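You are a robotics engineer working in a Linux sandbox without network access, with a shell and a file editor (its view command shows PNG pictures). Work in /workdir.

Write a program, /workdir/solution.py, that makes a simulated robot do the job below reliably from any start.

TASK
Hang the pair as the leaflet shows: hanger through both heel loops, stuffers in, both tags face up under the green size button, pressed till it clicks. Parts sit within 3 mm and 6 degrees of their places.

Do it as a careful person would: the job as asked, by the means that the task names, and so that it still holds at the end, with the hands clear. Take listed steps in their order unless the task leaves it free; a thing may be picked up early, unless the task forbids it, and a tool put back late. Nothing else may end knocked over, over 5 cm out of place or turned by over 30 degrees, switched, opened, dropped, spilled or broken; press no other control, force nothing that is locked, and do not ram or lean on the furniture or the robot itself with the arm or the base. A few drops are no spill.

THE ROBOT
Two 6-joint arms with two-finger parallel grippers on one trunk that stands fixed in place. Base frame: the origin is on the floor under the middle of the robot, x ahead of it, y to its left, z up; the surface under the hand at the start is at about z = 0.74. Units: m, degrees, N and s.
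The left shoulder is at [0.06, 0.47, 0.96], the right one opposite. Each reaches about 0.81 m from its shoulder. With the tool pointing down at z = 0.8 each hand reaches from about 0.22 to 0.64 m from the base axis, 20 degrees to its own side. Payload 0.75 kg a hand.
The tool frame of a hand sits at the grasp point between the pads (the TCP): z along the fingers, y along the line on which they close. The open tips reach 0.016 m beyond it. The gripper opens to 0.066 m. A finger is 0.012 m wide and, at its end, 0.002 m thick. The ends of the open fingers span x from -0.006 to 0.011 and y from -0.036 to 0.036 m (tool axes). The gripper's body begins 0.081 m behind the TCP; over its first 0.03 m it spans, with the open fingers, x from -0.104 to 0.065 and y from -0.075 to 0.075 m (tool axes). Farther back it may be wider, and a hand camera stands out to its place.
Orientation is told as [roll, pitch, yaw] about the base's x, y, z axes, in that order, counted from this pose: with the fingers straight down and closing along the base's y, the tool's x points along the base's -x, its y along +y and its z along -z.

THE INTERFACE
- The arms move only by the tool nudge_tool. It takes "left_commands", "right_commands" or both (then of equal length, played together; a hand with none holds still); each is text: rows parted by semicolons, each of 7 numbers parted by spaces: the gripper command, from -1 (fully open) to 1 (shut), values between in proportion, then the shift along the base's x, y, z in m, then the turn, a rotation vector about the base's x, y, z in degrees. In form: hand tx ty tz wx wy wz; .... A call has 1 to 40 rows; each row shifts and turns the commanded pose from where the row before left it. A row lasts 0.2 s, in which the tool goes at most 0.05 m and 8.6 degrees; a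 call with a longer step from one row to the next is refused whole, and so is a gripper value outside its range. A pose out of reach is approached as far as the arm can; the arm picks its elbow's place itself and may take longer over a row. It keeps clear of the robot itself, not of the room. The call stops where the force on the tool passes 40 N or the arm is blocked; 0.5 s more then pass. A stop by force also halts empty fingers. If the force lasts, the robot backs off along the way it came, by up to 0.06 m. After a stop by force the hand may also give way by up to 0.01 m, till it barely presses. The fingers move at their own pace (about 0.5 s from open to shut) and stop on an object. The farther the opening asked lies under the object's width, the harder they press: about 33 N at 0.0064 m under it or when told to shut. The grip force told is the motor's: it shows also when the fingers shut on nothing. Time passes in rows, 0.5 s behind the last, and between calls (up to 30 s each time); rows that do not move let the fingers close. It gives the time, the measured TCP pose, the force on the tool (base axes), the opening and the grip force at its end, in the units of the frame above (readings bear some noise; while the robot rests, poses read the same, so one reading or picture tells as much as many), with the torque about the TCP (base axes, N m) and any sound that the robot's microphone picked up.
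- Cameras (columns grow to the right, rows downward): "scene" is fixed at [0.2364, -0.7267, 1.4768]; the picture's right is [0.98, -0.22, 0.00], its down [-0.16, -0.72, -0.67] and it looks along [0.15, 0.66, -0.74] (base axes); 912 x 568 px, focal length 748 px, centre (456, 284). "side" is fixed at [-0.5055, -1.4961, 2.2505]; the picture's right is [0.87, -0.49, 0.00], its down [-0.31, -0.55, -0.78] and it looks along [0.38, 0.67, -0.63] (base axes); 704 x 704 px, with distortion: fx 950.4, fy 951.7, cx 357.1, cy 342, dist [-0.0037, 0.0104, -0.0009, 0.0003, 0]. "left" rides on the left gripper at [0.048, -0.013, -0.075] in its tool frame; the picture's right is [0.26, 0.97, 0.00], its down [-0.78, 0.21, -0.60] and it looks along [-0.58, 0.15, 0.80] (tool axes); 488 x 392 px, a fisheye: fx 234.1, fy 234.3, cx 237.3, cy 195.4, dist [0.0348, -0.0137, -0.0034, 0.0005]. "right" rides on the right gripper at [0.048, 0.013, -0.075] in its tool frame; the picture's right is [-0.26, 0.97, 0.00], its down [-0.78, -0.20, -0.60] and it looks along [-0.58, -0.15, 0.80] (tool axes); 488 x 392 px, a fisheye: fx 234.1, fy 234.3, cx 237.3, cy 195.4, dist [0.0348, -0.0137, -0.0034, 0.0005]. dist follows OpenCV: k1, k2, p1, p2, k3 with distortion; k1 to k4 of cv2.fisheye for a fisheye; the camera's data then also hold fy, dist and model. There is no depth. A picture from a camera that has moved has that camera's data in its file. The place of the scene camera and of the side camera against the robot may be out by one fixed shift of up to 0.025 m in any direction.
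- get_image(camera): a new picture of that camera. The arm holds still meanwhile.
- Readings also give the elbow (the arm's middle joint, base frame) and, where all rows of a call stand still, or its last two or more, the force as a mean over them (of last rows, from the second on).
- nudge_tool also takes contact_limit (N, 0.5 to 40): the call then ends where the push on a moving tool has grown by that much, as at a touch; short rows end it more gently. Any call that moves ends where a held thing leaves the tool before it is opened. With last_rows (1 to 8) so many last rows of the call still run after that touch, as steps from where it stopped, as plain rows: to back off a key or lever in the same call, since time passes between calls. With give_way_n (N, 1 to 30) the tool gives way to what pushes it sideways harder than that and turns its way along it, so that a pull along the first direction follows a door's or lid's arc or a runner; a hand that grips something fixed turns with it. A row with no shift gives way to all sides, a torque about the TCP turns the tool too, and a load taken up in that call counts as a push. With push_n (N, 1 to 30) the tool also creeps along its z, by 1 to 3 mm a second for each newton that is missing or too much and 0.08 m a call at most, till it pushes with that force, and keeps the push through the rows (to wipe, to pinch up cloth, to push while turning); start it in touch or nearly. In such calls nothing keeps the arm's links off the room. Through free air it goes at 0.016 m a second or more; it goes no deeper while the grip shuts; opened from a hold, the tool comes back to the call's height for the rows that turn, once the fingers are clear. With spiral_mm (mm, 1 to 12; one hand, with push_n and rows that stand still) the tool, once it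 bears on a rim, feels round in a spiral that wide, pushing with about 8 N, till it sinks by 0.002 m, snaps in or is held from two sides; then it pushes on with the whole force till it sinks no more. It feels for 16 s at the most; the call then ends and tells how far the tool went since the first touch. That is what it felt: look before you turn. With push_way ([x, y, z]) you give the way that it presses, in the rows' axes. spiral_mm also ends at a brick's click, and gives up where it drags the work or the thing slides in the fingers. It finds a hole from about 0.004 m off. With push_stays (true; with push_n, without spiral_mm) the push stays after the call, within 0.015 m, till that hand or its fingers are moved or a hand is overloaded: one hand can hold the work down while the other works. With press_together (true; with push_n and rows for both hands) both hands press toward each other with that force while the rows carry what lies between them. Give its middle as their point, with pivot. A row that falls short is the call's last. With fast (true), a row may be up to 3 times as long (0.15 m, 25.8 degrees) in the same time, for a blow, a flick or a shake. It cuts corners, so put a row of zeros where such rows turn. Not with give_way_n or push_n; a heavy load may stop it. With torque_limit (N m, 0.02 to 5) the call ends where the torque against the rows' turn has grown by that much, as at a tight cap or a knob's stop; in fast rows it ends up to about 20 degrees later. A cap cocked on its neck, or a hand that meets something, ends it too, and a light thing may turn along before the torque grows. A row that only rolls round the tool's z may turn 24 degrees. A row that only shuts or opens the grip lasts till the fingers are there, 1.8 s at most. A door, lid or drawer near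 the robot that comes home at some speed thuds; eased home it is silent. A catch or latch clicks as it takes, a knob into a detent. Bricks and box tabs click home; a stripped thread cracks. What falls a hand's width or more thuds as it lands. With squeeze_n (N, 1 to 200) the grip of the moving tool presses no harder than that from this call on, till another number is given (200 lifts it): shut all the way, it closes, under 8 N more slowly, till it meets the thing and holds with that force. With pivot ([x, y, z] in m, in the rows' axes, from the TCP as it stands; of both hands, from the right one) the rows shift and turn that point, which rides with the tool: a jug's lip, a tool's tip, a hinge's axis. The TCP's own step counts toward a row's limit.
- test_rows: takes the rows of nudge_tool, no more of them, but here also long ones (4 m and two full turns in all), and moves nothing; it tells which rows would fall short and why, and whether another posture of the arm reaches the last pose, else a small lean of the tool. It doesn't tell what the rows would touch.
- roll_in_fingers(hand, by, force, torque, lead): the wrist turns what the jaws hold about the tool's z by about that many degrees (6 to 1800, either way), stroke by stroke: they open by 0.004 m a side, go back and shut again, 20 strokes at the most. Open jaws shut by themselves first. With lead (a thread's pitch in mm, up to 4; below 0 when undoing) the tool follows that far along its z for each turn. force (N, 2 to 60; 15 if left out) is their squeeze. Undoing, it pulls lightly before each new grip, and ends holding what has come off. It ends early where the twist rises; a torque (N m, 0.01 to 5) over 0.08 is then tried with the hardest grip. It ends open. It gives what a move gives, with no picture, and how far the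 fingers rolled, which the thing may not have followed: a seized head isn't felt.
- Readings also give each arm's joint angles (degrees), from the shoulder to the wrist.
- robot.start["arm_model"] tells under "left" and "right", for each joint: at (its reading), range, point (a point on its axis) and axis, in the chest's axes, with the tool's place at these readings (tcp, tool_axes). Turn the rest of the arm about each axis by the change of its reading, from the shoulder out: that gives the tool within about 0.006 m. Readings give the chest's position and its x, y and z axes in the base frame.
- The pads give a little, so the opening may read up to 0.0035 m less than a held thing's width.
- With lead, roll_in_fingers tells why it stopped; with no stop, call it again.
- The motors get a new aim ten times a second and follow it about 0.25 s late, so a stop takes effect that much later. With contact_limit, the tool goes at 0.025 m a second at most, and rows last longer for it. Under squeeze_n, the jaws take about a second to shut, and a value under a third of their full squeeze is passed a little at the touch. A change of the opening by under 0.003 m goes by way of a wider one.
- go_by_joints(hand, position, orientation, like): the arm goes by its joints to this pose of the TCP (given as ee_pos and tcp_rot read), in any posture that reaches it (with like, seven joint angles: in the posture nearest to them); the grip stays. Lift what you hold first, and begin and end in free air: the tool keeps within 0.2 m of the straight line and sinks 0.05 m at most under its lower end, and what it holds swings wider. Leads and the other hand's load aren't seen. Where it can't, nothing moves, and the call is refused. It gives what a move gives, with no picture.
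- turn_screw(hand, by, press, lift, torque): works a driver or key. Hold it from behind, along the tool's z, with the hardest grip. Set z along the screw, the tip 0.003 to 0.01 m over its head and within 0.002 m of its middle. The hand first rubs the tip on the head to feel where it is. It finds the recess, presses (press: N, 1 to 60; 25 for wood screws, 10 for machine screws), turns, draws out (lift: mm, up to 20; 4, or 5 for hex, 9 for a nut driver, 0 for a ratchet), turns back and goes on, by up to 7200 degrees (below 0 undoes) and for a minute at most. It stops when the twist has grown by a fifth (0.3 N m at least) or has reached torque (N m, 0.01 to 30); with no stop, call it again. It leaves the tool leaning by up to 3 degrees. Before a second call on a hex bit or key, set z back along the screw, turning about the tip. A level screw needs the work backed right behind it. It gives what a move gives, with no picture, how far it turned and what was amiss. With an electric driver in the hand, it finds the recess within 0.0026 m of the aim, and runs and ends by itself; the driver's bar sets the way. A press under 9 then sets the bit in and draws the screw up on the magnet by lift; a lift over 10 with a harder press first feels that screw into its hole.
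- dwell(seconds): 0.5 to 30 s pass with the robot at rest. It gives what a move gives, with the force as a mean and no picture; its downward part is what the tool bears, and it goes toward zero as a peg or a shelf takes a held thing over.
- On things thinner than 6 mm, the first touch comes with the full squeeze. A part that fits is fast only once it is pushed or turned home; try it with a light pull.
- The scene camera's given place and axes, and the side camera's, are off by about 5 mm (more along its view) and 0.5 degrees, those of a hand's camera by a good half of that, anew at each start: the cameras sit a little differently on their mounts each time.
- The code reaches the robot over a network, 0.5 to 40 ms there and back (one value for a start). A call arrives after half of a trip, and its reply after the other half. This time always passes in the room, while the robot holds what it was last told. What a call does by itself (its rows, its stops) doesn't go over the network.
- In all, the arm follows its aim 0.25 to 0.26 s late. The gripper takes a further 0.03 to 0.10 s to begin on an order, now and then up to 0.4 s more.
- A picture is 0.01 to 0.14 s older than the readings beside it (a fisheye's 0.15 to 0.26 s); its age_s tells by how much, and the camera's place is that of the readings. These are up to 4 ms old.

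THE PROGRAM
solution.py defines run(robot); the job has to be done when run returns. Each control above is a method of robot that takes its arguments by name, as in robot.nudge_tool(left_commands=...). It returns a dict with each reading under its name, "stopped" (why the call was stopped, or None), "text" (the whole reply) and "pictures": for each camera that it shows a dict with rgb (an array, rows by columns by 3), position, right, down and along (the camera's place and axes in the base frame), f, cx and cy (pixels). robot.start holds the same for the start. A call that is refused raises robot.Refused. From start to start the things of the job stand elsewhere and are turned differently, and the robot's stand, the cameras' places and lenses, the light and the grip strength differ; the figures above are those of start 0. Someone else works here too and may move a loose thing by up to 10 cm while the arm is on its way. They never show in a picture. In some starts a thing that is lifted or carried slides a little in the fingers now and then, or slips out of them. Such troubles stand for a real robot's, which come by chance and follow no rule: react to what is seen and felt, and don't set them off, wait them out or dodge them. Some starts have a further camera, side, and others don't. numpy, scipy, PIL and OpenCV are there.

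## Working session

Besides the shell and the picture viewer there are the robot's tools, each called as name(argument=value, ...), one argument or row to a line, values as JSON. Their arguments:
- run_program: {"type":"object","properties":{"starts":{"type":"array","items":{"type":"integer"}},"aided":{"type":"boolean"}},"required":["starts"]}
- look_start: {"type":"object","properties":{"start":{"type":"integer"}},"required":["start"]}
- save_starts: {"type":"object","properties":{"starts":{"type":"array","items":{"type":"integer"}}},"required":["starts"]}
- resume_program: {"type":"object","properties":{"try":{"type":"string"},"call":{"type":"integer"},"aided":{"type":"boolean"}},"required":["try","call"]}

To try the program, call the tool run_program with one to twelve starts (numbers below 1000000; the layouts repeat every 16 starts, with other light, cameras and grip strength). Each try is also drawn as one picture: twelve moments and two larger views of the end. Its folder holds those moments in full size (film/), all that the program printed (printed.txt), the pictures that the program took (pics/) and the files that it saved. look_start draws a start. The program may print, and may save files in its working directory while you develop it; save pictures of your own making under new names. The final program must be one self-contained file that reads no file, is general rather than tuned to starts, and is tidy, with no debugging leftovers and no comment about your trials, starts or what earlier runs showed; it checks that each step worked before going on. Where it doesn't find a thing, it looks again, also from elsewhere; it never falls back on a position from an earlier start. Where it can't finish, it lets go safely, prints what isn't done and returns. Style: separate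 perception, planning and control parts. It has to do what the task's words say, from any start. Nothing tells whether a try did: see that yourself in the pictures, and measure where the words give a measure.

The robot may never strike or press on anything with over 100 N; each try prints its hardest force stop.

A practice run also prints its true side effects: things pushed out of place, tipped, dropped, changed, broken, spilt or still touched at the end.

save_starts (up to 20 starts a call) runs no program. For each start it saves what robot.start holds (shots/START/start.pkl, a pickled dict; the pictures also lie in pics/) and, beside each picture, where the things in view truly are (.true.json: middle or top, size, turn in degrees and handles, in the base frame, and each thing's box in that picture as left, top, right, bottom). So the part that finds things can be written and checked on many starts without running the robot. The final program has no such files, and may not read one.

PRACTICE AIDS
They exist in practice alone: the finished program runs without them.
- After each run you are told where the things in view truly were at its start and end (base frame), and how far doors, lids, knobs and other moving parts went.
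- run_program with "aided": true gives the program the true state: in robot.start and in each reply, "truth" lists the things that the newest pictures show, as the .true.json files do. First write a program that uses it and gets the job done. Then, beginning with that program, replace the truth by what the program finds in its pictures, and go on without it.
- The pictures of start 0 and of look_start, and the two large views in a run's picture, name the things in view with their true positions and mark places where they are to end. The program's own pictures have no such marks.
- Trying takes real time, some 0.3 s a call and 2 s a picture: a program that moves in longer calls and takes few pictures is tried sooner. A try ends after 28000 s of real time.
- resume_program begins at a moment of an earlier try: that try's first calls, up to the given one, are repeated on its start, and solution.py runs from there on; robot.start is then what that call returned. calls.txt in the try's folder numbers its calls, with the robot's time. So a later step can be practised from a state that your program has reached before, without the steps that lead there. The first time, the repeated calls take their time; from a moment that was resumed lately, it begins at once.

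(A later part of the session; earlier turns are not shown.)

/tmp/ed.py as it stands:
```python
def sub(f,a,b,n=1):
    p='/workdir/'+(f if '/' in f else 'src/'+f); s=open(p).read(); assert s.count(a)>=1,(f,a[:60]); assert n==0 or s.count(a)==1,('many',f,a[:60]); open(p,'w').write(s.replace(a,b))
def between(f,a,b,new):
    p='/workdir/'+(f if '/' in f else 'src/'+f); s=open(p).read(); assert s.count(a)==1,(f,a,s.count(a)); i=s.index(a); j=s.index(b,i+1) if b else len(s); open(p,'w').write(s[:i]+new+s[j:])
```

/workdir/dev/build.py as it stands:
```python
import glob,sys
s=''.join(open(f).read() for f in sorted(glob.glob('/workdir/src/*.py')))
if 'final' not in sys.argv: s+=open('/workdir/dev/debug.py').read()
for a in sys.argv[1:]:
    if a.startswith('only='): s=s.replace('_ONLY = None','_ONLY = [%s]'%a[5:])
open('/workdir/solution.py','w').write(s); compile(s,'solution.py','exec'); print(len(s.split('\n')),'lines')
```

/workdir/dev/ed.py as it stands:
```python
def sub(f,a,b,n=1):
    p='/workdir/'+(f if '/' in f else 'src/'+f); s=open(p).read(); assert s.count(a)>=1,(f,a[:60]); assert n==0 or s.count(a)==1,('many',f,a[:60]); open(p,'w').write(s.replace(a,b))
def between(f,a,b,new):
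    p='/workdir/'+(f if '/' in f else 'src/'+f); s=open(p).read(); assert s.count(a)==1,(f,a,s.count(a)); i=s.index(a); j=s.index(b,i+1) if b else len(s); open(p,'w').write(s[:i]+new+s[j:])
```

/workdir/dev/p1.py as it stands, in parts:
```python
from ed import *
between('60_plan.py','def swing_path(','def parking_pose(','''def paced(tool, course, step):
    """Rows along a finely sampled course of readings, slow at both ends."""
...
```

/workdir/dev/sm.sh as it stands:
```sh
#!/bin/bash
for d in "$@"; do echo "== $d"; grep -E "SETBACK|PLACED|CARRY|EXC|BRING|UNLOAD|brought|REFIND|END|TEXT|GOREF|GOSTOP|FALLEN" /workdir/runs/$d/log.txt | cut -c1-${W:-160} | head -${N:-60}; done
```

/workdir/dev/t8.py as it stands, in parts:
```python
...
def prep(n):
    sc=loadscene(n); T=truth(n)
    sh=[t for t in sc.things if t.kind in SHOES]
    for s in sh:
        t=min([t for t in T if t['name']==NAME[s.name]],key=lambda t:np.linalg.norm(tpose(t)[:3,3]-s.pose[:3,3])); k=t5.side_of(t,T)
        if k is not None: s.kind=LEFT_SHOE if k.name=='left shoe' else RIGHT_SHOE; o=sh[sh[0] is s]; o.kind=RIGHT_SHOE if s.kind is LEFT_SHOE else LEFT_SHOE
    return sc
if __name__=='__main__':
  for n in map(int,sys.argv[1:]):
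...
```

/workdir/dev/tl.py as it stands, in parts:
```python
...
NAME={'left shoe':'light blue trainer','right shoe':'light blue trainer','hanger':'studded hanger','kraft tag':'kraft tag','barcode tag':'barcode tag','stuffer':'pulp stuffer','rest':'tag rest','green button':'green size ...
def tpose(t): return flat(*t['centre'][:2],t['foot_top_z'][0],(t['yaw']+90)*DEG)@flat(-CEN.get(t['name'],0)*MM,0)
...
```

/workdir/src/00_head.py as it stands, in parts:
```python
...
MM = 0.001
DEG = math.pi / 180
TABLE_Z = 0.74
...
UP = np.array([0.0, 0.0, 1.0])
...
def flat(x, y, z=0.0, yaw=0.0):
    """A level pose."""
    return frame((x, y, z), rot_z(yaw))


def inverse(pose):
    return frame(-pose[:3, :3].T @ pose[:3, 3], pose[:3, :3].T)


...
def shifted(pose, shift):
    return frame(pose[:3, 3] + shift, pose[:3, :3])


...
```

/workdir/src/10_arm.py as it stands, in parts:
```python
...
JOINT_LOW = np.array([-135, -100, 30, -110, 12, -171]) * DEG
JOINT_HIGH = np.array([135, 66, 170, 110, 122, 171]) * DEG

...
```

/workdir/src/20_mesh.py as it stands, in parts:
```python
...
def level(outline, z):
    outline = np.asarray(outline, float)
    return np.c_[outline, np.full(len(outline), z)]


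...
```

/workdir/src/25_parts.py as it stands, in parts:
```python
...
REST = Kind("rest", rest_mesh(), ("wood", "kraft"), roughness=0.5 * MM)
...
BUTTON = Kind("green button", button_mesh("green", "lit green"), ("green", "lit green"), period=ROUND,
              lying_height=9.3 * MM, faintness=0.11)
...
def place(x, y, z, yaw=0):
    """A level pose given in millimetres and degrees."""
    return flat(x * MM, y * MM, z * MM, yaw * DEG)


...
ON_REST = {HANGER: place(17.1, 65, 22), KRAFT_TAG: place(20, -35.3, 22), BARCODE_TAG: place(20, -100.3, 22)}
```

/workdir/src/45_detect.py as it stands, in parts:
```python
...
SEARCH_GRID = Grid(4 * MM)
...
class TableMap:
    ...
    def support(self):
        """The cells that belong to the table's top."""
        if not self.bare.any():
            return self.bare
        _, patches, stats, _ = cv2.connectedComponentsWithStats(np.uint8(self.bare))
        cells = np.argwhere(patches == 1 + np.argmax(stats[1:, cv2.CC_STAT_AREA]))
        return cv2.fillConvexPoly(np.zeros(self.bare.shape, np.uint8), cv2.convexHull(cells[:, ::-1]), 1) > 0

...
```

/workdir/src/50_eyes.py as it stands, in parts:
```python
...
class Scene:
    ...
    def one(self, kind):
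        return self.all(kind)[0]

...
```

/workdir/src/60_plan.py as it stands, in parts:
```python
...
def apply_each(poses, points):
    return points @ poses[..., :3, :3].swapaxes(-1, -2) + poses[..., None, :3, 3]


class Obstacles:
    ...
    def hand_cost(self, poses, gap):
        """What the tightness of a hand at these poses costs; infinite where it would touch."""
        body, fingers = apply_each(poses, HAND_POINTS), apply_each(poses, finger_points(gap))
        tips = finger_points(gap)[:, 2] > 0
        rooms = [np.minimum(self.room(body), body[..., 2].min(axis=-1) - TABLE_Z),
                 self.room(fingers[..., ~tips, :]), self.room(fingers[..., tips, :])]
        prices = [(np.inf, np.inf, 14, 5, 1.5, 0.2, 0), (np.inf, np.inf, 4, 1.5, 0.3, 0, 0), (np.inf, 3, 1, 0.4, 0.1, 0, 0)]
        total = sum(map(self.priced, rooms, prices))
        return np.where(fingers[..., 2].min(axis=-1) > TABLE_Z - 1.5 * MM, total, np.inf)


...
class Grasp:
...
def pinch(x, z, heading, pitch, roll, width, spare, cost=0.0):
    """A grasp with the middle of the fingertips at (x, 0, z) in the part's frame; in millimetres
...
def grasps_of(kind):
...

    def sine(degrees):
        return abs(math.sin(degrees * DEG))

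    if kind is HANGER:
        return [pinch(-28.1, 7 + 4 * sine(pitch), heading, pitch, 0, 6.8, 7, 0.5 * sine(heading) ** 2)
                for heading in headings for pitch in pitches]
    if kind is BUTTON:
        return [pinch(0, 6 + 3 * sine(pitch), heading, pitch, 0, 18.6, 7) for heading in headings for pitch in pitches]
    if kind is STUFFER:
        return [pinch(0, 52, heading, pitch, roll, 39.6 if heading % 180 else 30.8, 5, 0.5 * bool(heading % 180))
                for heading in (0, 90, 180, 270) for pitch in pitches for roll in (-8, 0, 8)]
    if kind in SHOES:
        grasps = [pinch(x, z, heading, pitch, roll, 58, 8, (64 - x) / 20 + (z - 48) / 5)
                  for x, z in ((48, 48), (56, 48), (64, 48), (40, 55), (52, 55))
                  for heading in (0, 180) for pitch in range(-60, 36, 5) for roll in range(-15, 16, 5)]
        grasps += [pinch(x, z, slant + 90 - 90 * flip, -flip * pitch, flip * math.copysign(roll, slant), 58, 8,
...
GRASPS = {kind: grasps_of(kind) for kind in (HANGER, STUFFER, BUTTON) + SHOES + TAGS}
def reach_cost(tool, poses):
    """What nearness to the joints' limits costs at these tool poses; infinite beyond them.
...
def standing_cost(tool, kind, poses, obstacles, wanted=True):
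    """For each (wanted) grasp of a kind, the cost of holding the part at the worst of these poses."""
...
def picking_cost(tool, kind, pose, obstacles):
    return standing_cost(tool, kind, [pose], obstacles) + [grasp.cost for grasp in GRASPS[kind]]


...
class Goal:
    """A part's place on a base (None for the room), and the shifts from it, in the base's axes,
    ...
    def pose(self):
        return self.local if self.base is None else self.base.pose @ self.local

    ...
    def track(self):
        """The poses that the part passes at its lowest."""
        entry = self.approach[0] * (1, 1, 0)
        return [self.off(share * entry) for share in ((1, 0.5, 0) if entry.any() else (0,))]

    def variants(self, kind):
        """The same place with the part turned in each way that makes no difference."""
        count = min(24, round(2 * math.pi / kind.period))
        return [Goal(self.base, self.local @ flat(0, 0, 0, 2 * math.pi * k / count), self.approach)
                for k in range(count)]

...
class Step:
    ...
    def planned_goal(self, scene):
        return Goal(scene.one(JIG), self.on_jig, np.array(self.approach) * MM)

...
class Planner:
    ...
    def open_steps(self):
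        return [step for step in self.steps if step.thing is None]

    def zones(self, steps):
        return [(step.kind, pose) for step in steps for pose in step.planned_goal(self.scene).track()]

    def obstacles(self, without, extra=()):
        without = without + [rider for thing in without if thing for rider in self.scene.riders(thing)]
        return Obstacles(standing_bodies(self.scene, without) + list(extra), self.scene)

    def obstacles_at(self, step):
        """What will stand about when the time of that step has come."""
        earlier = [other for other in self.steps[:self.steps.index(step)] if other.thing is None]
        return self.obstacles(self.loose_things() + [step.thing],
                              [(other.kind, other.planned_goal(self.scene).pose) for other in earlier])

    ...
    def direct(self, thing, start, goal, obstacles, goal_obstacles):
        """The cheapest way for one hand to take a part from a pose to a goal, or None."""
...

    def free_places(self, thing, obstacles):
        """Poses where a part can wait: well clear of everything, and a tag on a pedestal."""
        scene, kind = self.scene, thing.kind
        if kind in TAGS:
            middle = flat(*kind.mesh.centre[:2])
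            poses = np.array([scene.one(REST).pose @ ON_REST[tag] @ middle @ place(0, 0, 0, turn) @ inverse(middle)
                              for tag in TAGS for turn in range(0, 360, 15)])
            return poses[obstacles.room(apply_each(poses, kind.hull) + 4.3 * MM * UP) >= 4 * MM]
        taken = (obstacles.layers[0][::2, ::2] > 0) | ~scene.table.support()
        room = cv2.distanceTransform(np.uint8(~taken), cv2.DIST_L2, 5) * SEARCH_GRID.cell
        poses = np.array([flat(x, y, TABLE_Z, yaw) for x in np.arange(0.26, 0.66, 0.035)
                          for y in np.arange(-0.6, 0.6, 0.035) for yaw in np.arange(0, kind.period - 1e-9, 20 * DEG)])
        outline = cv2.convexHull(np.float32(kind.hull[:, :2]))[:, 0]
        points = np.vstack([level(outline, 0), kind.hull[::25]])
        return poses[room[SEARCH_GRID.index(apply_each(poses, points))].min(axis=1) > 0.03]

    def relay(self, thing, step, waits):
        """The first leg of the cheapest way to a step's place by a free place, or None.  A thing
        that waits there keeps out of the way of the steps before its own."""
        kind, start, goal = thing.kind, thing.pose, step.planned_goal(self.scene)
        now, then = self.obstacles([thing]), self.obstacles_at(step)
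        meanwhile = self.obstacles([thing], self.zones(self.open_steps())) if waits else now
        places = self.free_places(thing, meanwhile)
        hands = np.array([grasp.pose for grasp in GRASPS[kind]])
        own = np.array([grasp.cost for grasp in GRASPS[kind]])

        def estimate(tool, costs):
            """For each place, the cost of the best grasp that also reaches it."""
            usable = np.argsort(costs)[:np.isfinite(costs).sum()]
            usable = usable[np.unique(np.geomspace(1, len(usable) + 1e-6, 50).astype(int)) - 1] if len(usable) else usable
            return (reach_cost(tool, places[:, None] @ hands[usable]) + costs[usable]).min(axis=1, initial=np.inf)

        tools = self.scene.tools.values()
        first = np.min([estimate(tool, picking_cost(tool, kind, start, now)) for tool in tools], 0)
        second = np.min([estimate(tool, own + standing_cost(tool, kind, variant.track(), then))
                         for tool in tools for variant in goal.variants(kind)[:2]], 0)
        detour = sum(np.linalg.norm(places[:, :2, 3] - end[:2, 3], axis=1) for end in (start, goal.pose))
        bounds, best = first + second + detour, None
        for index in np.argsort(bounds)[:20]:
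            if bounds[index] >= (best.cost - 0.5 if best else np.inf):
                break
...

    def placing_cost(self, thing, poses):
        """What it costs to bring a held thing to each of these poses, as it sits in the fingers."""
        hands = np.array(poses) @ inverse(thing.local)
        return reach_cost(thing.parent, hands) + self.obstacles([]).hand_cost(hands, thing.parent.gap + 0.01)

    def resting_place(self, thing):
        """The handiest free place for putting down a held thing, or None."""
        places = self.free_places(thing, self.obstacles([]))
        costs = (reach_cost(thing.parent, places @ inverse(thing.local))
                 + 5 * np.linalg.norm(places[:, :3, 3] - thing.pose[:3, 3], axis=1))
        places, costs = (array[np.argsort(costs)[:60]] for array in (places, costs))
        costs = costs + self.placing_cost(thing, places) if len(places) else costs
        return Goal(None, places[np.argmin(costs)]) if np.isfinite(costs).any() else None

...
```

```bash
cd /workdir/dev; cat > p3.py <<'E'
from ed import *
sub('10_arm.py','JOINT_HIGH = np.array([135, 66,','JOINT_HIGH = np.array([135, 68.5,')
sub('60_plan.py','(np.inf, np.inf, 4, 1.5, 0.3, 0, 0)','(np.inf, 14, 4, 1.5, 0.3, 0, 0)')
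sub('60_plan.py','''        return [pinch(0, 6 + 3 * sine(pitch), heading, pitch, 0, 18.6, 7) for heading in headings for pitch in pitches]''',
'''        return ([pinch(0, 6 + 3 * sine(pitch), heading, pitch, 0, 18.6, 7) for heading in headings for pitch in pitches]
                + [pinch(0, 9.5, heading, pitch, 0, 18.6, 4, 2) for heading in range(0, 360, 5) for pitch in (-55, -50, 45)])''')
between('60_plan.py','    def free_places(','    def placing_cost(','''    def free_places(self, thing, obstacles):
        """Poses where a part can wait, a tag on a pedestal; and a cost for lying near other things."""
        scene, kind = self.scene, thing.kind
        if kind in TAGS:
            middle = flat(*kind.mesh.centre[:2])
            poses = np.array([scene.one(REST).pose @ ON_REST[tag] @ middle @ place(0, 0, 0, turn) @ inverse(middle)
                              for tag in TAGS for turn in range(0, 360, 15)])
            poses = poses[obstacles.room(apply_each(poses, kind.hull) + 4.3 * MM * UP) >= 4 * MM]
            return poses, np.zeros(len(poses))
        taken = (obstacles.layers[0][::2, ::2] > 0) | ~scene.table.support()
        distances = cv2.distanceTransform(np.uint8(~taken), cv2.DIST_L2, 5) * SEARCH_GRID.cell
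        poses = np.array([flat(x, y, TABLE_Z, yaw) for x in np.arange(0.26, 0.66, 0.025)
                          for y in np.arange(-0.6, 0.6, 0.035) for yaw in np.arange(0, kind.period - 1e-9, 22.5 * DEG)])
        outline = cv2.convexHull(np.float32(kind.hull[:, :2]))[:, 0]
        room = distances[SEARCH_GRID.index(apply_each(poses, np.vstack([level(outline, 0), kind.hull[::25]])))].min(axis=1)
        return poses[room > 0.015], 200 * np.maximum(0.032 - room[room > 0.015], 0)

    def relay(self, thing, step, waits):
        """The first leg of the cheapest way to a step's place by a free place, or None.  If the other
        hand goes on from there, it may set the part down once more for a better grasp.  A thing that
        waits keeps out of the way of the steps before its own."""
        kind, start, goal = thing.kind, thing.pose, step.planned_goal(self.scene)
        now, then = self.obstacles([thing]), self.obstacles_at(step)
        meanwhile = self.obstacles([thing], self.zones(self.open_steps())) if waits else now
        later = meanwhile if waits else then
        places, extra = self.free_places(thing, meanwhile)
        extra += sum(np.linalg.norm(places[:, :2, 3] - end[:2, 3], axis=1) for end in (start, goal.pose))
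        hands = np.array([grasp.pose for grasp in GRASPS[kind]])
        own = np.array([grasp.cost for grasp in GRASPS[kind]])

        def estimate(tool, costs):
            """For each place, the cost of the best grasp that also reaches it."""
            usable = np.argsort(costs)[:np.isfinite(costs).sum()]
            usable = usable[np.unique(np.geomspace(1, len(usable) + 1e-6, 50).astype(int)) - 1] if len(usable) else usable
            return (reach_cost(tool, places[:, None] @ hands[usable]) + costs[usable]).min(axis=1, initial=np.inf)

        tools = list(self.scene.tools.values())
        placing = [[own + standing_cost(tool, kind, variant.track(), then) for variant in goal.variants(kind)[:2]]
                   for tool in tools]
        regrasping = {tool: self.RELAY + 2 + np.min(costs) for tool, costs in zip(tools, placing)}
        other = dict(zip(tools, tools[::-1]))
        second = np.min([estimate(tool, costs) for tool, variants in zip(tools, placing) for costs in variants], 0)
        bounds = extra + np.min([estimate(tool, picking_cost(tool, kind, start, now))
                                 + np.minimum(second, estimate(other[tool], own) + regrasping[other[tool]])
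                                 for tool in tools], 0)
        best = None
        for rank, index in enumerate(np.argsort(bounds)[:60]):
            if bounds[index] >= (best.cost - 0.5 if best else np.inf) or best and rank > 20:
                break
            leg = self.direct(thing, start, Goal(None, places[index]), now, now)
            if leg:
                onward, partner = self.direct(thing, leg.goal.pose, goal, later, then), other[leg.tool]
                by_regrasping = picking_cost(partner, kind, leg.goal.pose, later).min() + regrasping[partner]
                cost = leg.cost + extra[index] + min(onward.cost if onward else np.inf, by_regrasping)
                best = replace(leg, cost=cost) if cost < (best.cost if best else np.inf) else best
        return best

''')
sub('60_plan.py','''        places = self.free_places(thing, self.obstacles([]))
        costs = (reach_cost(thing.parent, places @ inverse(thing.local))
                 + 5''','''        places, costs = self.free_places(thing, self.obstacles([]))
        costs += (reach_cost(thing.parent, places @ inverse(thing.local))
                  + 5''')
sub('dev/t8.py','''    return sc
''','''    th=sc.one(BUTTON); e=tpose([t for t in T if t['name']==NAME[th.name]][0])[:3,3]-th.pose[:3,3]
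    for t in sc.things:
        if t.parent is None: t.local=shifted(t.local,e*(1,1,0))
    return sc
''')
E
python p3.py; (python t7.py 15 2 9 10 > /tmp/a.txt & python t7.py 5 13 7 > /tmp/b.txt; wait); cat /tmp/a.txt /tmp/b.txt
```

```text
15 | ~gre l 55c r0 e55/85 c31.4 | han l 35b r0 e132/69 c3.9 | ~lef r x64z48h0 0b r0 e109/72 c14.4 | lef l x42z55h12 35c r-5 e85/49 c10.9 | rig r x64z48h0 21b r-5 e54/56 c5.7 | stu r 45c r0 e118/48 c7.5 | stu r 30b r0 e103/67 c2.8 | kra l 16b r-4 e117/50 c6.6 | bar l 35c r0 e63/37 c13.2 | gre l 35c r0 e83/66 c3.0 79.4s
2 | han l 45c r0 e128/49 c7.8 | ~lef r x64z48h0 20c r0 e62/79 c16.5 | lef r x38z51h-12 27b r-10 e91/52 c15.0 | rig r x64z48h0 30c r0 e99/59 c3.3 | stu r 45c r0 e111/54 c6.2 | ~stu l 15c r0 e77/72 c4.4 | stu r 30c r0 e69/64 c3.5 | kra l 40b r-4 e126/45 c11.4 | ~bar l 5c r0 e93/81 c7.6 | bar r 40b r0 e62/87 c6.3 | gre r 40c r0 e56/93 c5.3 61.8s
9 | han l 30b r0 e130/72 c3.2 | ~rig r x64z48h0 20b r0 e69/84 c3.2 | lef r x38z51h-12 25b r0 e92/58 c8.9 | rig r x64z48h0 20b r0 e84/68 c1.7 | stu r 35b r0 e96/57 c4.7 | ~stu l 15c r0 e78/93 c4.7 | stu r 15b r0 e79/66 c1.5 | kra l 25c r0 e115/71 c3.8 | bar l 30c r0 e61/50 c8.9 | gre r 15c r0 e99/79 c0.8 53.7s
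10 | han l 30b r0 e141/71 c3.3 | lef r x42z55h-12 30b r0 e111/63 c8.0 | rig r x64z48h0 16b r-5 e70/67 c2.0 | stu r 35b r0 e139/57 c4.6 | stu r 15b r0 e120/66 c1.5 | kra l 25c r0 e127/70 c3.9 | bar l 30b r0 e80/51 c7.5 | gre l 30b r0 e100/73 c2.2 64.3s
5 | han l 25c r0 e131/69 c2.6 | ~rig r x38z51h-12 45c r0 e38/83 c21.0 | ~lef r x64z48h0 10c r0 e89/103 c13.0 | lef l x40z55h0 35c r0 e58/56 c9.8 | rig r x48z48h0 30c r5 e69/55 c5.7 | ~stu r 5b r0 e81/89 c5.6 | stu l 35b r0 e67/56 c5.2 | stu r 35b r0 e116/55 c4.8 | kra l 15b r0 e122/62 c3.9 | bar l 30c r0 e75/51 c7.7 | gre r 25c r0 e88/70 c1.8 79.5s
13 | han l 35b r0 e131/63 c4.4 | lef r x56z48h0 30c r-5 e50/62 c8.6 | rig r x64z48h0 15b r0 e130/76 c0.8 | stu r 25b r0 e124/66 c2.5 | ~stu r 20b r0 e88/78 c3.0 | stu r 10b r0 e81/74 c0.8 | kra l 35c r4 e124/70 c5.7 | ~bar l 0b r0 e90/85 c5.1 | bar r 25c r0 e72/104 c3.9 | gre l 35b r0 e84/63 c3.3 43.9s
7 | han l 5b r0 e146/79 c0.9 | ~lef r x64z48h0 0b r0 e82/108 c5.5 | lef l x56z48h0 30c r-5 e53/90 c5.3 | rig l x38z51h12 25b r0 e55/69 c7.7 | stu l 20c r0 e74/80 c1.3 | stu r 30b r0 e92/60 c3.7 | kra l 0b r0 e142/81 c1.2 | bar l 5b r0 e134/70 c2.3 | gre l 10b r0 e113/82 c0.6 63.2s
```

```bash
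cd /workdir; python dev/build.py
```

```text
2640 lines
```

run_program(
  starts=[2,5,15,8],
  aided=true,
)

```text
start 2: the program ran to its end; ended at 793 s after 456 calls; force stops 0; side effects: none; picture: runs/020_start2/film.png
truly, at the start (base frame, m): studded hanger middle [0.434, 0.305, 0.771], turned -97.0 degrees; kraft tag middle [0.43, 0.204, 0.763], turned -97.0 degrees; barcode tag middle [0.422, 0.14, 0.763], turned -97.0 degrees; light blue trainer middle [0.657, -0.428, 0.782], turned 103.0 degrees; pulp stuffer middle [0.429, 0.046, 0.772], turned 36.0 degrees; light blue trainer middle [0.566, -0.257, 0.782], turned -44.0 degrees; pulp stuffer middle [0.424, -0.307, 0.772], turned 38.0 degrees; green size button middle [0.499, 0.032, 0.748], turned 81.0 degrees; tag rest middle [0.435, 0.239, 0.751], turned -97.0 degrees; shoe strap middle [0.573, -0.25, 0.802], turned to -0.0 degrees (shut 0.0, open 110.0); yellow size button middle [0.62, 0.17, 0.748], turned -90.0 degrees; red size button middle [0.66, 0.23, 0.748], turned -90.0 degrees
truly, at the end (base frame, m): studded hanger middle [0.506, -0.1, 0.819], turned -91.0 degrees; kraft tag middle [0.504, -0.08, 0.815], turned 180.0 degrees; barcode tag middle [0.504, -0.12, 0.816], turned 1.0 degrees; light blue trainer middle [0.633, -0.057, 0.782], turned -90.0 degrees; pulp stuffer middle [0.6, -0.145, 0.795], turned -89.0 degrees; light blue trainer middle [0.633, -0.143, 0.782], turned -89.0 degrees; pulp stuffer middle [0.6, -0.056, 0.795], turned 89.0 degrees; green size button middle [0.504, -0.1, 0.825], turned 112.0 degrees; tag rest middle [0.435, 0.239, 0.751], turned -97.0 degrees
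truly, parts that move: shoe strap turns from 0 (shut) to 110 (open) degrees: -0 at the start, -0 to -0 on the way, -0 at the end; shoe strap turns from 0 (shut) to 110 (open) degrees: -0 at the start, -0 to -0 on the way, -0 at the end; shoe strap turns from 0 (shut) to 110 (open) degrees: -0 at the start, -0 to -0 on the way, -0 at the end; shoe strap turns from 0 (shut) to 110 (open) degrees: -0 at the start, -0 to -0 on the way, -0 at the end; shoe strap turns from 0 (shut) to 110 (open) degrees: -0 at the start, -0 to -0 on the way, -0 at the end; shoe strap turns from 0 (shut) to 110 (open) degrees: -0 at the start, -0 to -0 on the way, -0 at the end; shoe strap turns from 0 (shut) to 110 (open) degrees: -0 at the start, -0 to -0 on the way, -0 at the end; shoe strap turns from 0 (shut) to 110 (open) degrees: -0 at the start, -0 to -0 on the way, -0 at the end
The pair is hung.

start 5: the program ran to its end; ended at 725 s after 421 calls; force stops 0; side effects: none; picture: runs/020_start5/film.png
truly, at the start (base frame, m): studded hanger middle [0.407, 0.347, 0.771], turned -97.0 degrees; kraft tag middle [0.403, 0.247, 0.763], turned -97.0 degrees; barcode tag middle [0.395, 0.183, 0.763], turned -97.0 degrees; light blue trainer middle [0.515, -0.291, 0.782], turned 85.0 degrees; pulp stuffer middle [0.439, -0.129, 0.772], turned 74.0 degrees; light blue trainer middle [0.656, 0.035, 0.782], turned -61.0 degrees; pulp stuffer middle [0.445, -0.192, 0.772], turned -86.0 degrees; green size button middle [0.506, -0.124, 0.748], turned -66.0 degrees; tag rest middle [0.408, 0.282, 0.751], turned -97.0 degrees; yellow size button middle [0.57, 0.27, 0.748], turned -90.0 degrees; red size button middle [0.61, 0.33, 0.748], turned -90.0 degrees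; shoe strap middle [0.506, -0.291, 0.802], turned to -0.0 degrees (shut 0.0, open 110.0); shoe strap middle [0.665, 0.04, 0.802], turned to -0.0 degrees (shut 0.0, open 110.0)
truly, at the end (base frame, m): studded hanger middle [0.456, 0.001, 0.819], turned -92.0 degrees; kraft tag middle [0.454, 0.021, 0.815], turned -179.0 degrees; barcode tag middle [0.454, -0.019, 0.816], turned -1.0 degrees; light blue trainer middle [0.583, 0.044, 0.782], turned -90.0 degrees; pulp stuffer middle [0.55, 0.042, 0.795], turned 90.0 degrees; light blue trainer middle [0.582, -0.043, 0.782], turned -89.0 degrees; pulp stuffer middle [0.548, -0.044, 0.795], turned -88.0 degrees; green size button middle [0.454, 0.001, 0.825], turned -68.0 degrees; tag rest middle [0.408, 0.282, 0.751], turned -97.0 degrees
truly, parts that move: shoe strap turns from 0 (shut) to 110 (open) degrees: -0 at the start, -0 to -0 on the way, -0 at the end; shoe strap turns from 0 (shut) to 110 (open) degrees: -0 at the start, -0 to -0 on the way, -0 at the end; shoe strap turns from 0 (shut) to 110 (open) degrees: -0 at the start, -0 to -0 on the way, -0 at the end; shoe strap turns from 0 (shut) to 110 (open) degrees: -0 at the start, -0 to -0 on the way, -0 at the end; shoe strap turns from 0 (shut) to 110 (open) degrees: -0 at the start, -0 to -0 on the way, -0 at the end; shoe strap turns from 0 (shut) to 110 (open) degrees: -0 at the start, -0 to -0 on the way, -0 at the end; shoe strap turns from 0 (shut) to 110 (open) degrees: -0 at the start, -0 to -0 on the way, -0 at the end; shoe strap turns from 0 (shut) to 110 (open) degrees: -0 at the start, -0 to -0 on the way, -0 at the end
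The pair is hung.

start 15: the program ran to its end; ended at 1519 s after 988 calls; force stops 0; side effects: none; picture: runs/020_start15/film.png
truly, at the start (base frame, m): studded hanger middle [0.425, 0.331, 0.771], turned -101.0 degrees; kraft tag middle [0.414, 0.231, 0.763], turned -101.0 degrees; barcode tag middle [0.401, 0.167, 0.763], turned -101.0 degrees; light blue trainer middle [0.47, -0.47, 0.782], turned -109.0 degrees; pulp stuffer middle [0.446, -0.225, 0.772], turned 59.0 degrees; light blue trainer middle [0.57, -0.256, 0.782], turned -169.0 degrees; pulp stuffer middle [0.42, -0.155, 0.772], turned -62.0 degrees; green size button middle [0.519, -0.037, 0.748], turned -175.0 degrees; tag rest middle [0.421, 0.265, 0.751], turned -101.0 degrees; shoe strap middle [0.571, -0.266, 0.802], turned to -0.0 degrees (shut 0.0, open 110.0); yellow size button middle [0.57, 0.22, 0.748], turned -90.0 degrees
truly, at the end (base frame, m): studded hanger middle [0.572, -0.228, 0.749], turned -135.0 degrees; kraft tag middle [0.414, 0.231, 0.763], turned -101.0 degrees; barcode tag middle [0.401, 0.167, 0.763], turned -101.0 degrees; light blue trainer middle [0.508, -0.11, 0.785], turned -31.0 degrees; pulp stuffer middle [0.446, -0.226, 0.772], turned 56.0 degrees; light blue trainer middle [0.582, -0.131, 0.782], turned -53.0 degrees; pulp stuffer middle [0.42, -0.155, 0.772], turned -62.0 degrees; green size button middle [0.57, -0.385, 0.748], turned 179.0 degrees; tag rest middle [0.421, 0.265, 0.751], turned -101.0 degrees
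truly, parts that move: shoe strap turns from 0 (shut) to 110 (open) degrees: -0 at the start, -0 to -0 on the way, -0 at the end; shoe strap turns from 0 (shut) to 110 (open) degrees: -0 at the start, -0 to -0 on the way, -0 at the end; shoe strap turns from 0 (shut) to 110 (open) degrees: -0 at the start, -0 to -0 on the way, -0 at the end; shoe strap turns from 0 (shut) to 110 (open) degrees: -0 at the start, -0 to -0 on the way, -0 at the end; shoe strap turns from 0 (shut) to 110 (open) degrees: -0 at the start, -0 to -0 on the way, -0 at the end; shoe strap turns from 0 (shut) to 110 (open) degrees: -0 at the start, -0 to -0 on the way, -0 at the end; shoe strap turns from 0 (shut) to 110 (open) degrees: -0 at the start, -0 to -0 on the way, -0 at the end; shoe strap turns from 0 (shut) to 110 (open) degrees: -0 at the start, -0 to -0 on the way, -0 at the end
Not done: hanger, left shoe, right shoe, stuffer, stuffer, kraft tag, barcode tag, green button

start 8: the program ran to its end; ended at 484 s after 281 calls; force stops 0; side effects: none; picture: runs/020_start8/film.png
truly, at the start (base frame, m): studded hanger middle [0.33, 0.369, 0.771], turned -88.0 degrees; kraft tag middle [0.342, 0.27, 0.763], turned -88.0 degrees; barcode tag middle [0.344, 0.205, 0.763], turned -88.0 degrees; light blue trainer middle [0.527, -0.42, 0.782], turned -2.0 degrees; pulp stuffer middle [0.44, -0.185, 0.772], turned -142.0 degrees; light blue trainer middle [0.267, -0.192, 0.782], turned -150.0 degrees; pulp stuffer middle [0.447, -0.394, 0.772], turned 60.0 degrees; green size button middle [0.306, 0.126, 0.748], turned -69.0 degrees; shoe strap middle [0.272, -0.2, 0.802], turned to -0.0 degrees (shut 0.0, open 110.0); yellow size button middle [0.42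, 0.22, 0.748], turned -90.0 degrees; tag rest middle [0.341, 0.305, 0.751], turned -88.0 degrees; red size button middle [0.46, 0.28, 0.748], turned -90.0 degrees; shoe strap middle [0.527, -0.411, 0.802], turned to -0.0 degrees (shut 0.0, open 110.0); leaflet middle [0.7, -0.082, 0.873], turned -97.0 degrees
truly, at the end (base frame, m): studded hanger middle [0.306, -0.052, 0.819], turned -87.0 degrees; kraft tag middle [0.304, -0.032, 0.815], turned -180.0 degrees; barcode tag middle [0.305, -0.072, 0.816], turned 2.0 degrees; light blue trainer middle [0.431, -0.006, 0.782], turned -89.0 degrees; pulp stuffer middle [0.397, -0.092, 0.795], turned 90.0 degrees; light blue trainer middle [0.431, -0.094, 0.782], turned -90.0 degrees; pulp stuffer middle [0.396, -0.005, 0.795], turned 90.0 degrees; green size button middle [0.304, -0.052, 0.825], turned -23.0 degrees; tag rest middle [0.341, 0.305, 0.751], turned -88.0 degrees; yellow size button middle [0.42, 0.22, 0.748], turned -90.0 degrees; shoe strap middle [0.441, -0.094, 0.802], turned to -0.0 degrees (shut 0.0, open 110.0)
truly, parts that move: shoe strap turns from 0 (shut) to 110 (open) degrees: -0 at the start, -0 to -0 on the way, -0 at the end; shoe strap turns from 0 (shut) to 110 (open) degrees: -0 at the start, -0 to -0 on the way, -0 at the end; shoe strap turns from 0 (shut) to 110 (open) degrees: -0 at the start, -0 to -0 on the way, -0 at the end; shoe strap turns from 0 (shut) to 110 (open) degrees: -0 at the start, -0 to -0 on the way, -0 at the end; shoe strap turns from 0 (shut) to 110 (open) degrees: -0 at the start, -0 to -0 on the way, -0 at the end; shoe strap turns from 0 (shut) to 110 (open) degrees: -0 at the start, -0 to -0 on the way, -0 at the end; shoe strap turns from 0 (shut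) to 110 (open) degrees: -0 at the start, -0 to -0 on the way, -0 at the end; shoe strap turns from 0 (shut) to 110 (open) degrees: -0 at the start, -0 to -0 on the way, -0 at the end
The pair is hung.
```

```bash
cd /workdir; for r in 2 5 8; do N=40 W=150 dev/sm.sh 020_start$r | grep -v brought; done; N=45 W=150 dev/sm.sh 020_start15
```

```text
== 020_start2
  23.2 CARRY hanger left final tip [-28.   0.  10.] lean 45c roll 0 cost 8.6 from [466. 300. 762.] -8 to [ 537. -103.  810.] -0 call 9
  71.8 PLACED hanger 0.5 mm 0.8 0.3 deg [ 0.39 -0.39 -0.4 ]
  71.8 CARRY left shoe right aside tip [64.  0. 48.] lean 20c roll 0 cost 17.3 from [ 738. -410.  740.] -167 to [ 560. -390.  740.] -113 call 40
 128.2 PLACED left shoe 1.3 mm 0.2 0.6 deg [-0.95  0.87 -0.65]
 128.2 CARRY left shoe right final tip [42.  0. 55.] lean 30c roll 5 cost 15.9 from [ 561. -390.  739.] -112 to [551. -58. 740.] 0 call 65
 223.2 PLACED left shoe 1.1 mm 0.1 0.4 deg [ 1.32 -0.28 -0.42]
 223.2 CARRY right shoe right final tip [64.  0. 48.] lean 30c roll 0 cost 3.5 from [ 511. -316.  740.] 46 to [ 551. -144.  740.] 0 call 100
 277.2 PLACED right shoe 1.6 mm 0.4 0.3 deg [ 0.9   0.88 -0.56]
 277.2 CARRY stuffer right final tip [ 0.  0. 52.] lean 45c roll 0 cost 6.5 from [ 425. -308.  740.] 128 to [599. -58. 763.] -180 call 136
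 300.0   REFIND True
 314.5   REFIND False
 314.5   BRINGFAIL the stuffer has slipped
 314.5 SETBACK stuffer : the stuffer has slipped
 314.5 UNLOAD stuffer
 336.1 CARRY stuffer right final tip [ 0.  0. 52.] lean 35b roll 0 cost 7.7 from [ 610. -251.  740.] 159 to [599. -58. 763.] 180 call 173
 384.5 PLACED stuffer 1.8 mm 0.4 1.6 deg [-0.61 -0.65  0.43]
 384.5 CARRY stuffer left aside tip [ 0.  0. 52.] lean 15c roll 0 cost 4.5 from [430.  47. 740.] 129 to [410.  30. 740.] 90 call 205
 420.2 PLACED stuffer 0.7 mm 0.4 0.1 deg [-0.64 -0.17 -0.18]
 420.2 CARRY stuffer right final tip [ 0.  0. 52.] lean 35c roll 0 cost 3.6 from [410.  30. 740.] 90 to [ 599. -142.  763.] 1 call 230
 458.2   REFIND False
 458.2   BRINGFAIL the stuffer has slipped
 458.2 SETBACK stuffer : the stuffer has slipped
 458.2 UNLOAD stuffer
 482.2 CARRY stuffer right final tip [ 0.  0. 52.] lean 30b roll 0 cost 3.0 from [ 535. -215.  740.] 68 to [ 599. -143.  762.] 1 call 266
 536.5 PLACED stuffer 2.7 mm 0.2 0.5 deg [ 1.91 -1.45  0.29]
 536.5 CARRY kraft tag left final tip [-41.   0.  -4.] lean 40b roll -4 cost 10.4 from [450. 201. 762.] -7 to [ 505. -101.  814.] -90 call 299
 602.4 PLACED kraft tag 1.1 mm 0.3 0.3 deg [-0.7   0.76  0.27]
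 602.4 CARRY barcode tag left aside tip [-36.   0.  -3.] lean 0b roll 0 cost 7.6 from [441. 137. 762.] -7 to [433. 156. 762.] 53 call 330
 634.5 PLACED barcode tag 0.5 mm 0.2 0.1 deg [-0.35  0.35  0.02]
== 020_start5
  22.1 CARRY hanger left final tip [-28.   0.   9.] lean 25c roll 0 cost 2.5 from [440. 349. 762.] -8 to [487.   5. 810.] -0 call 9
  63.6 PLACED hanger 0.5 mm 0.1 0.4 deg [-0.04 -0.18 -0.43]
  63.6 CARRY right shoe right aside tip [40.  0. 55.] lean 51c roll 10 cost 26.5 from [593.  -5. 740.] 29 to [ 435. -355.  740.] -67 call 40
 143.1 PLACED right shoe 1.5 mm 0.2 0.4 deg [ 0.79 -0.69  0.4 ]
 143.1 CARRY left shoe right aside tip [64.  0. 48.] lean 5c roll 0 cost 12.3 from [ 598. -303.  740.] 174 to [360. -75. 740.] -90 call 71
 191.9 PLACED left shoe 0.9 mm 0.0 0.3 deg [ 0.09  1.1  -0.05]
 191.9 CARRY left shoe left final tip [40.  0. 55.] lean 35c roll -5 cost 9.2 from [361. -75. 740.] -90 to [506.  40. 740.] -1 call 94
 263.9 PLACED left shoe 1.0 mm 0.4 0.2 deg [-0.42  0.43  0.21]
 263.9 CARRY right shoe right final tip [48.  0. 48.] lean 30c roll 5 cost 5.5 from [ 434. -358.  740.] -67 to [505. -48. 740.] -1 call 130
 297.4    TEXT stopped in row 6 (right hand): the held thing left the tool; the commanded pose is now the measured one []
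 298.2   BRINGFAIL the right arm was stopped: stopped in row 6 (right hand): the held thing left the tool; the commanded pose is now the measured one
 300.0 SETBACK right shoe : the right shoe has slipped
 300.0 UNLOAD right shoe
 307.6 CARRY right shoe right final tip [48.  0. 48.] lean 25b roll -5 cost 5.6 from [ 454. -341.  739.] -73 to [504. -49. 740.] -1 call 153
 372.1 PLACED right shoe 0.3 mm 0.8 0.4 deg [ 0.27 -0.74 -0.57]
 372.1 CARRY stuffer right aside tip [ 0.  0. 52.] lean 5b roll 0 cost 5.9 from [ 442. -133.  740.] -15 to [ 360. -110.  740.] -45 call 188
 398.7 PLACED stuffer 1.8 mm 0.2 0.1 deg [-1.85  0.47  0.05]
 398.7 CARRY stuffer left final tip [ 0.  0. 52.] lean 40c roll 0 cost 5.5 from [ 359. -108.  740.] -45 to [554.  37. 762.] -1 call 209
 436.7   REFIND True
 444.3   REFIND False
 444.3   BRINGFAIL the stuffer has slipped
 444.3 SETBACK stuffer : the stuffer has slipped
 444.3 UNLOAD stuffer
 466.4 CARRY stuffer left final tip [ 0.  0. 52.] lean 35b roll 0 cost 5.0 from [512. 135. 740.] -0 to [554.  37. 763.] -1 call 254
 507.9 PLACED stuffer 2.1 mm 0.3 1.3 deg [ 0.68 -1.22  0.33]
 507.9 CARRY stuffer right final tip [ 0.  0. 52.] lean 35b roll 0 cost 4.5 from [ 447. -197.  740.] 4 to [552. -49. 763.] 0 call 284
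 550.8 PLACED stuffer 1.7 mm 0.4 0.3 deg [ 0.88 -1.27  0.26]
 550.8 CARRY kraft tag left final tip [-36.   0.  -3.] lean 20b roll 0 cost 4.1 from [432. 240. 762.] -8 to [459.  -5. 814.] -91 call 314
 597.3 PLACED kraft tag 0.7 mm 0.1 0.5 deg [-0.22 -0.57  0.49]
 597.3 CARRY barcode tag left final tip [-41.   0.  -3.] lean 30c roll 0 cost 8.3 from [423. 176. 762.] -8 to [460.  -6. 815.] 89 call 340
== 020_start8
  26.3 CARRY hanger left final tip [-28.   0.   8.] lean 15b roll 0 cost 2.2 from [355. 377. 762.] 1 to [331. -46. 810.] 0 call 9
  71.8 PLACED hanger 0.8 mm 0.1 0.1 deg [ 0.63  0.21 -0.49]
  71.8 CARRY left shoe right final tip [64.  0. 48.] lean 21b roll -5 cost 2.9 from [ 527. -503.  740.] 88 to [351.  -7. 740.] 0 call 37
 166.4 PLACED left shoe 1.0 mm 0.5 1.0 deg [-0.06  0.06 -0.89]
 166.4 CARRY stuffer right aside tip [ 0.  0. 52.] lean 0b roll 0 cost 0.8 from [ 443. -184.  740.] 133 to [ 435. -215.  740.] 68 call 75
 200.7 PLACED stuffer 0.5 mm 0.1 0.2 deg [-0.09  0.42 -0.12]
 200.7 CARRY right shoe right final tip [64.  0. 48.] lean 0b roll 0 cost 0.6 from [ 229. -118.  740.] -60 to [352. -91. 740.] 0 call 96
 255.2 PLACED right shoe 1.0 mm 0.4 0.4 deg [-0.55 -1.   -0.11]
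 255.2 CARRY stuffer right final tip [ 0.  0. 52.] lean 15b roll 0 cost 1.7 from [ 449. -396.  740.] 152 to [397.  -5. 763.] -179 call 128
 292.0 PLACED stuffer 2.4 mm 0.1 2.3 deg [ 0.8  -1.4   0.54]
 292.0 CARRY stuffer right final tip [ 0.  0. 52.] lean 5b roll 0 cost 0.6 from [ 433. -216.  740.] 66 to [397. -92. 763.] 0 call 155
 347.1 PLACED stuffer 1.9 mm 0.6 1.6 deg [-0.27  1.13  0.23]
 347.1 CARRY kraft tag left final tip [-36.   0.  -3.] lean 10c roll 0 cost 2.7 from [361. 274. 762.] 2 to [304. -48. 814.] -90 call 185
 390.1 PLACED kraft tag 0.9 mm 0.3 0.3 deg [-0.75  0.16  0.45]
 390.1 CARRY barcode tag left final tip [-41.   0.  -3.] lean 25b roll 0 cost 4.7 from [362. 209. 762.] 2 to [303. -48. 815.] 90 call 213
 438.8 PLACED barcode tag 0.8 mm 0.4 0.3 deg [-0.53 -0.06  0.72]
 438.8 CARRY green button left final tip [0. 0. 7.] lean 20c roll 0 cost 1.2 from [305. 129. 740.] -1 to [303. -49. 816.] 45 call 251
 472.4    TEXT None ['heard: snap']
 477.6 PLACED green button 0.5 mm 0.0 0.4 deg [ 0.04 -0.57 -0.2 ]
 483.9 END cpu 125 pics 107 calls 281
== 020_start15
  24.1 CARRY green button left aside tip [ 0.  0. 10.] lean 50c roll 0 cost 16.4 from [506. -37. 740.] 1 to [335. -40. 740.] 0 call 9
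  43.6 SETBACK hanger : the green button has moved
  47.4 CARRY hanger left final tip [-28.   0.   9.] lean 35b roll 0 cost 3.7 from [445. 321. 762.] -12 to [476. -54. 810.] -0 call 16
  99.5   brought hanger 1.8 mm 0.4 0.8 deg [ 0.39 -0.8   1.51] el 70
 102.5 PLACED hanger 0.4 mm 0.2 0.4 deg [ 0.18 -0.38 -0.42]
 102.5 CARRY left shoe right aside tip [64.  0. 48.] lean 5b roll 0 cost 14.1 from [ 384. -448.  740.] -19 to [ 410. -355.  740.] -67 call 45
 164.2   brought left shoe 1.3 mm 0.0 0.3 deg [0.09 0.68 0.97] el 114
 167.7 PLACED left shoe 0.9 mm 0.3 0.3 deg [-0.23  0.27 -0.36]
 167.7 CARRY left shoe right final tip [38.  0. 51.] lean 30b roll -5 cost 12.4 from [ 410. -355.  740.] -67 to [494. -11. 740.] -0 call 69
 239.7   brought left shoe 2.2 mm 0.2 0.3 deg [-0.21 -0.53  1.89] el 58
 243.3 PLACED left shoe 0.6 mm 0.8 0.6 deg [-0.06 -0.76 -0.58]
 243.3 CARRY green button right aside tip [0. 0. 8.] lean 30c roll 0 cost 9.7 from [584. -77. 740.] -0 to [ 560. -390.  740.] 0 call 113
 280.6   brought green button 0.7 mm 0.0 0.0 deg [-0.07 -0.1   0.72] el 102
 283.3 PLACED green button 0.5 mm 0.0 0.1 deg [0.36 0.06 0.34]
 283.3 CARRY right shoe right final tip [64.  0. 48.] lean 21b roll -5 cost 4.5 from [ 548. -181.  740.] -79 to [493. -97. 740.] -0 call 138
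 402.7   BRINGFAIL the right hand does not get to its place
 412.6   BRINGFAIL the right shoe sits too crooked in the fingers
 412.6 SETBACK right shoe : the right shoe sits too crooked in the fingers
 412.6 UNLOAD right shoe
 466.8   brought right shoe 2.3 mm 0.0 0.3 deg [1.33 1.41 1.36] el 76
 473.7 CARRY right shoe right final tip [64.  0. 48.] lean 30c roll 0 cost 3.1 from [ 562. -214.  740.] 46 to [493. -97. 740.] -0 call 277
 535.1   brought right shoe 2.2 mm 0.2 0.8 deg [ 1.15 -0.29  1.24] el 65
 539.9 PLACED right shoe 1.1 mm 0.2 0.4 deg [ 1.36 -0.4  -0.91]
 539.9 CARRY hanger right final tip [-28.   0.   8.] lean 20c roll 0 cost 2.2 from [469. -39. 811.] -5 to [475. -54. 810.] -0 call 317
 549.8 SETBACK hanger : the hand's camera does not make out the hanger
 556.3 CARRY hanger right final tip [-28.   0.   9.] lean 30c roll 0 cost 2.6 from [467. -42. 819.] -8 to [476. -54. 810.] -0 call 328
 588.3   brought hanger 6.5 mm 1.3 7.9 deg [0.92 1.53 9.6 ] el 92
 607.1   brought hanger 6.3 mm 3.0 7.6 deg [0.11 1.11 8.89] el 92
 623.5   brought hanger 5.0 mm 0.9 7.9 deg [0.34 0.72 7.48] el 92
 640.2   REFIND True
 658.2   BRINGFAIL a pose is out of the right arm's reach
 659.4   BRINGFAIL a pose is out of the right arm's reach
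 660.6 SETBACK hanger : the hanger does not go home
 660.6 UNLOAD hanger
 676.0    TEXT stopped in row 8 (right hand): the held thing left the tool; the commanded pose is now the measured one []
 676.7   BRINGFAIL the right arm was stopped: stopped in row 8 (right hand): the held thing left the tool; the commanded pose is now the measured one
 676.7 UNLOADFAIL the right arm was stopped: stopped in row 8 (right hand): the held thing left the tool; the commanded pose is now the measured one
 677.4 UNLOAD hanger
 686.0 CARRY hanger right final tip [-28.   0.   8.] lean 20b roll 0 cost 1.9 from [ 540. -225.  740.] 107 to [476. -53. 810.] -0 call 441
 710.5   REFIND False
 710.5   BRINGFAIL the hanger has slipped
 710.5 SETBACK hanger : the hanger has slipped
 710.5 UNLOAD hanger
 736.1   brought hanger 3.0 mm 0.3 0.3 deg [ 0.93 -1.56  2.55] el 92
 750.9 CARRY hanger right final tip [-28.   0.   8.] lean 20c roll 0 cost 1.7 from [ 518. -213.  740.] 108 to [476. -53. 810.] -0 call 483
```

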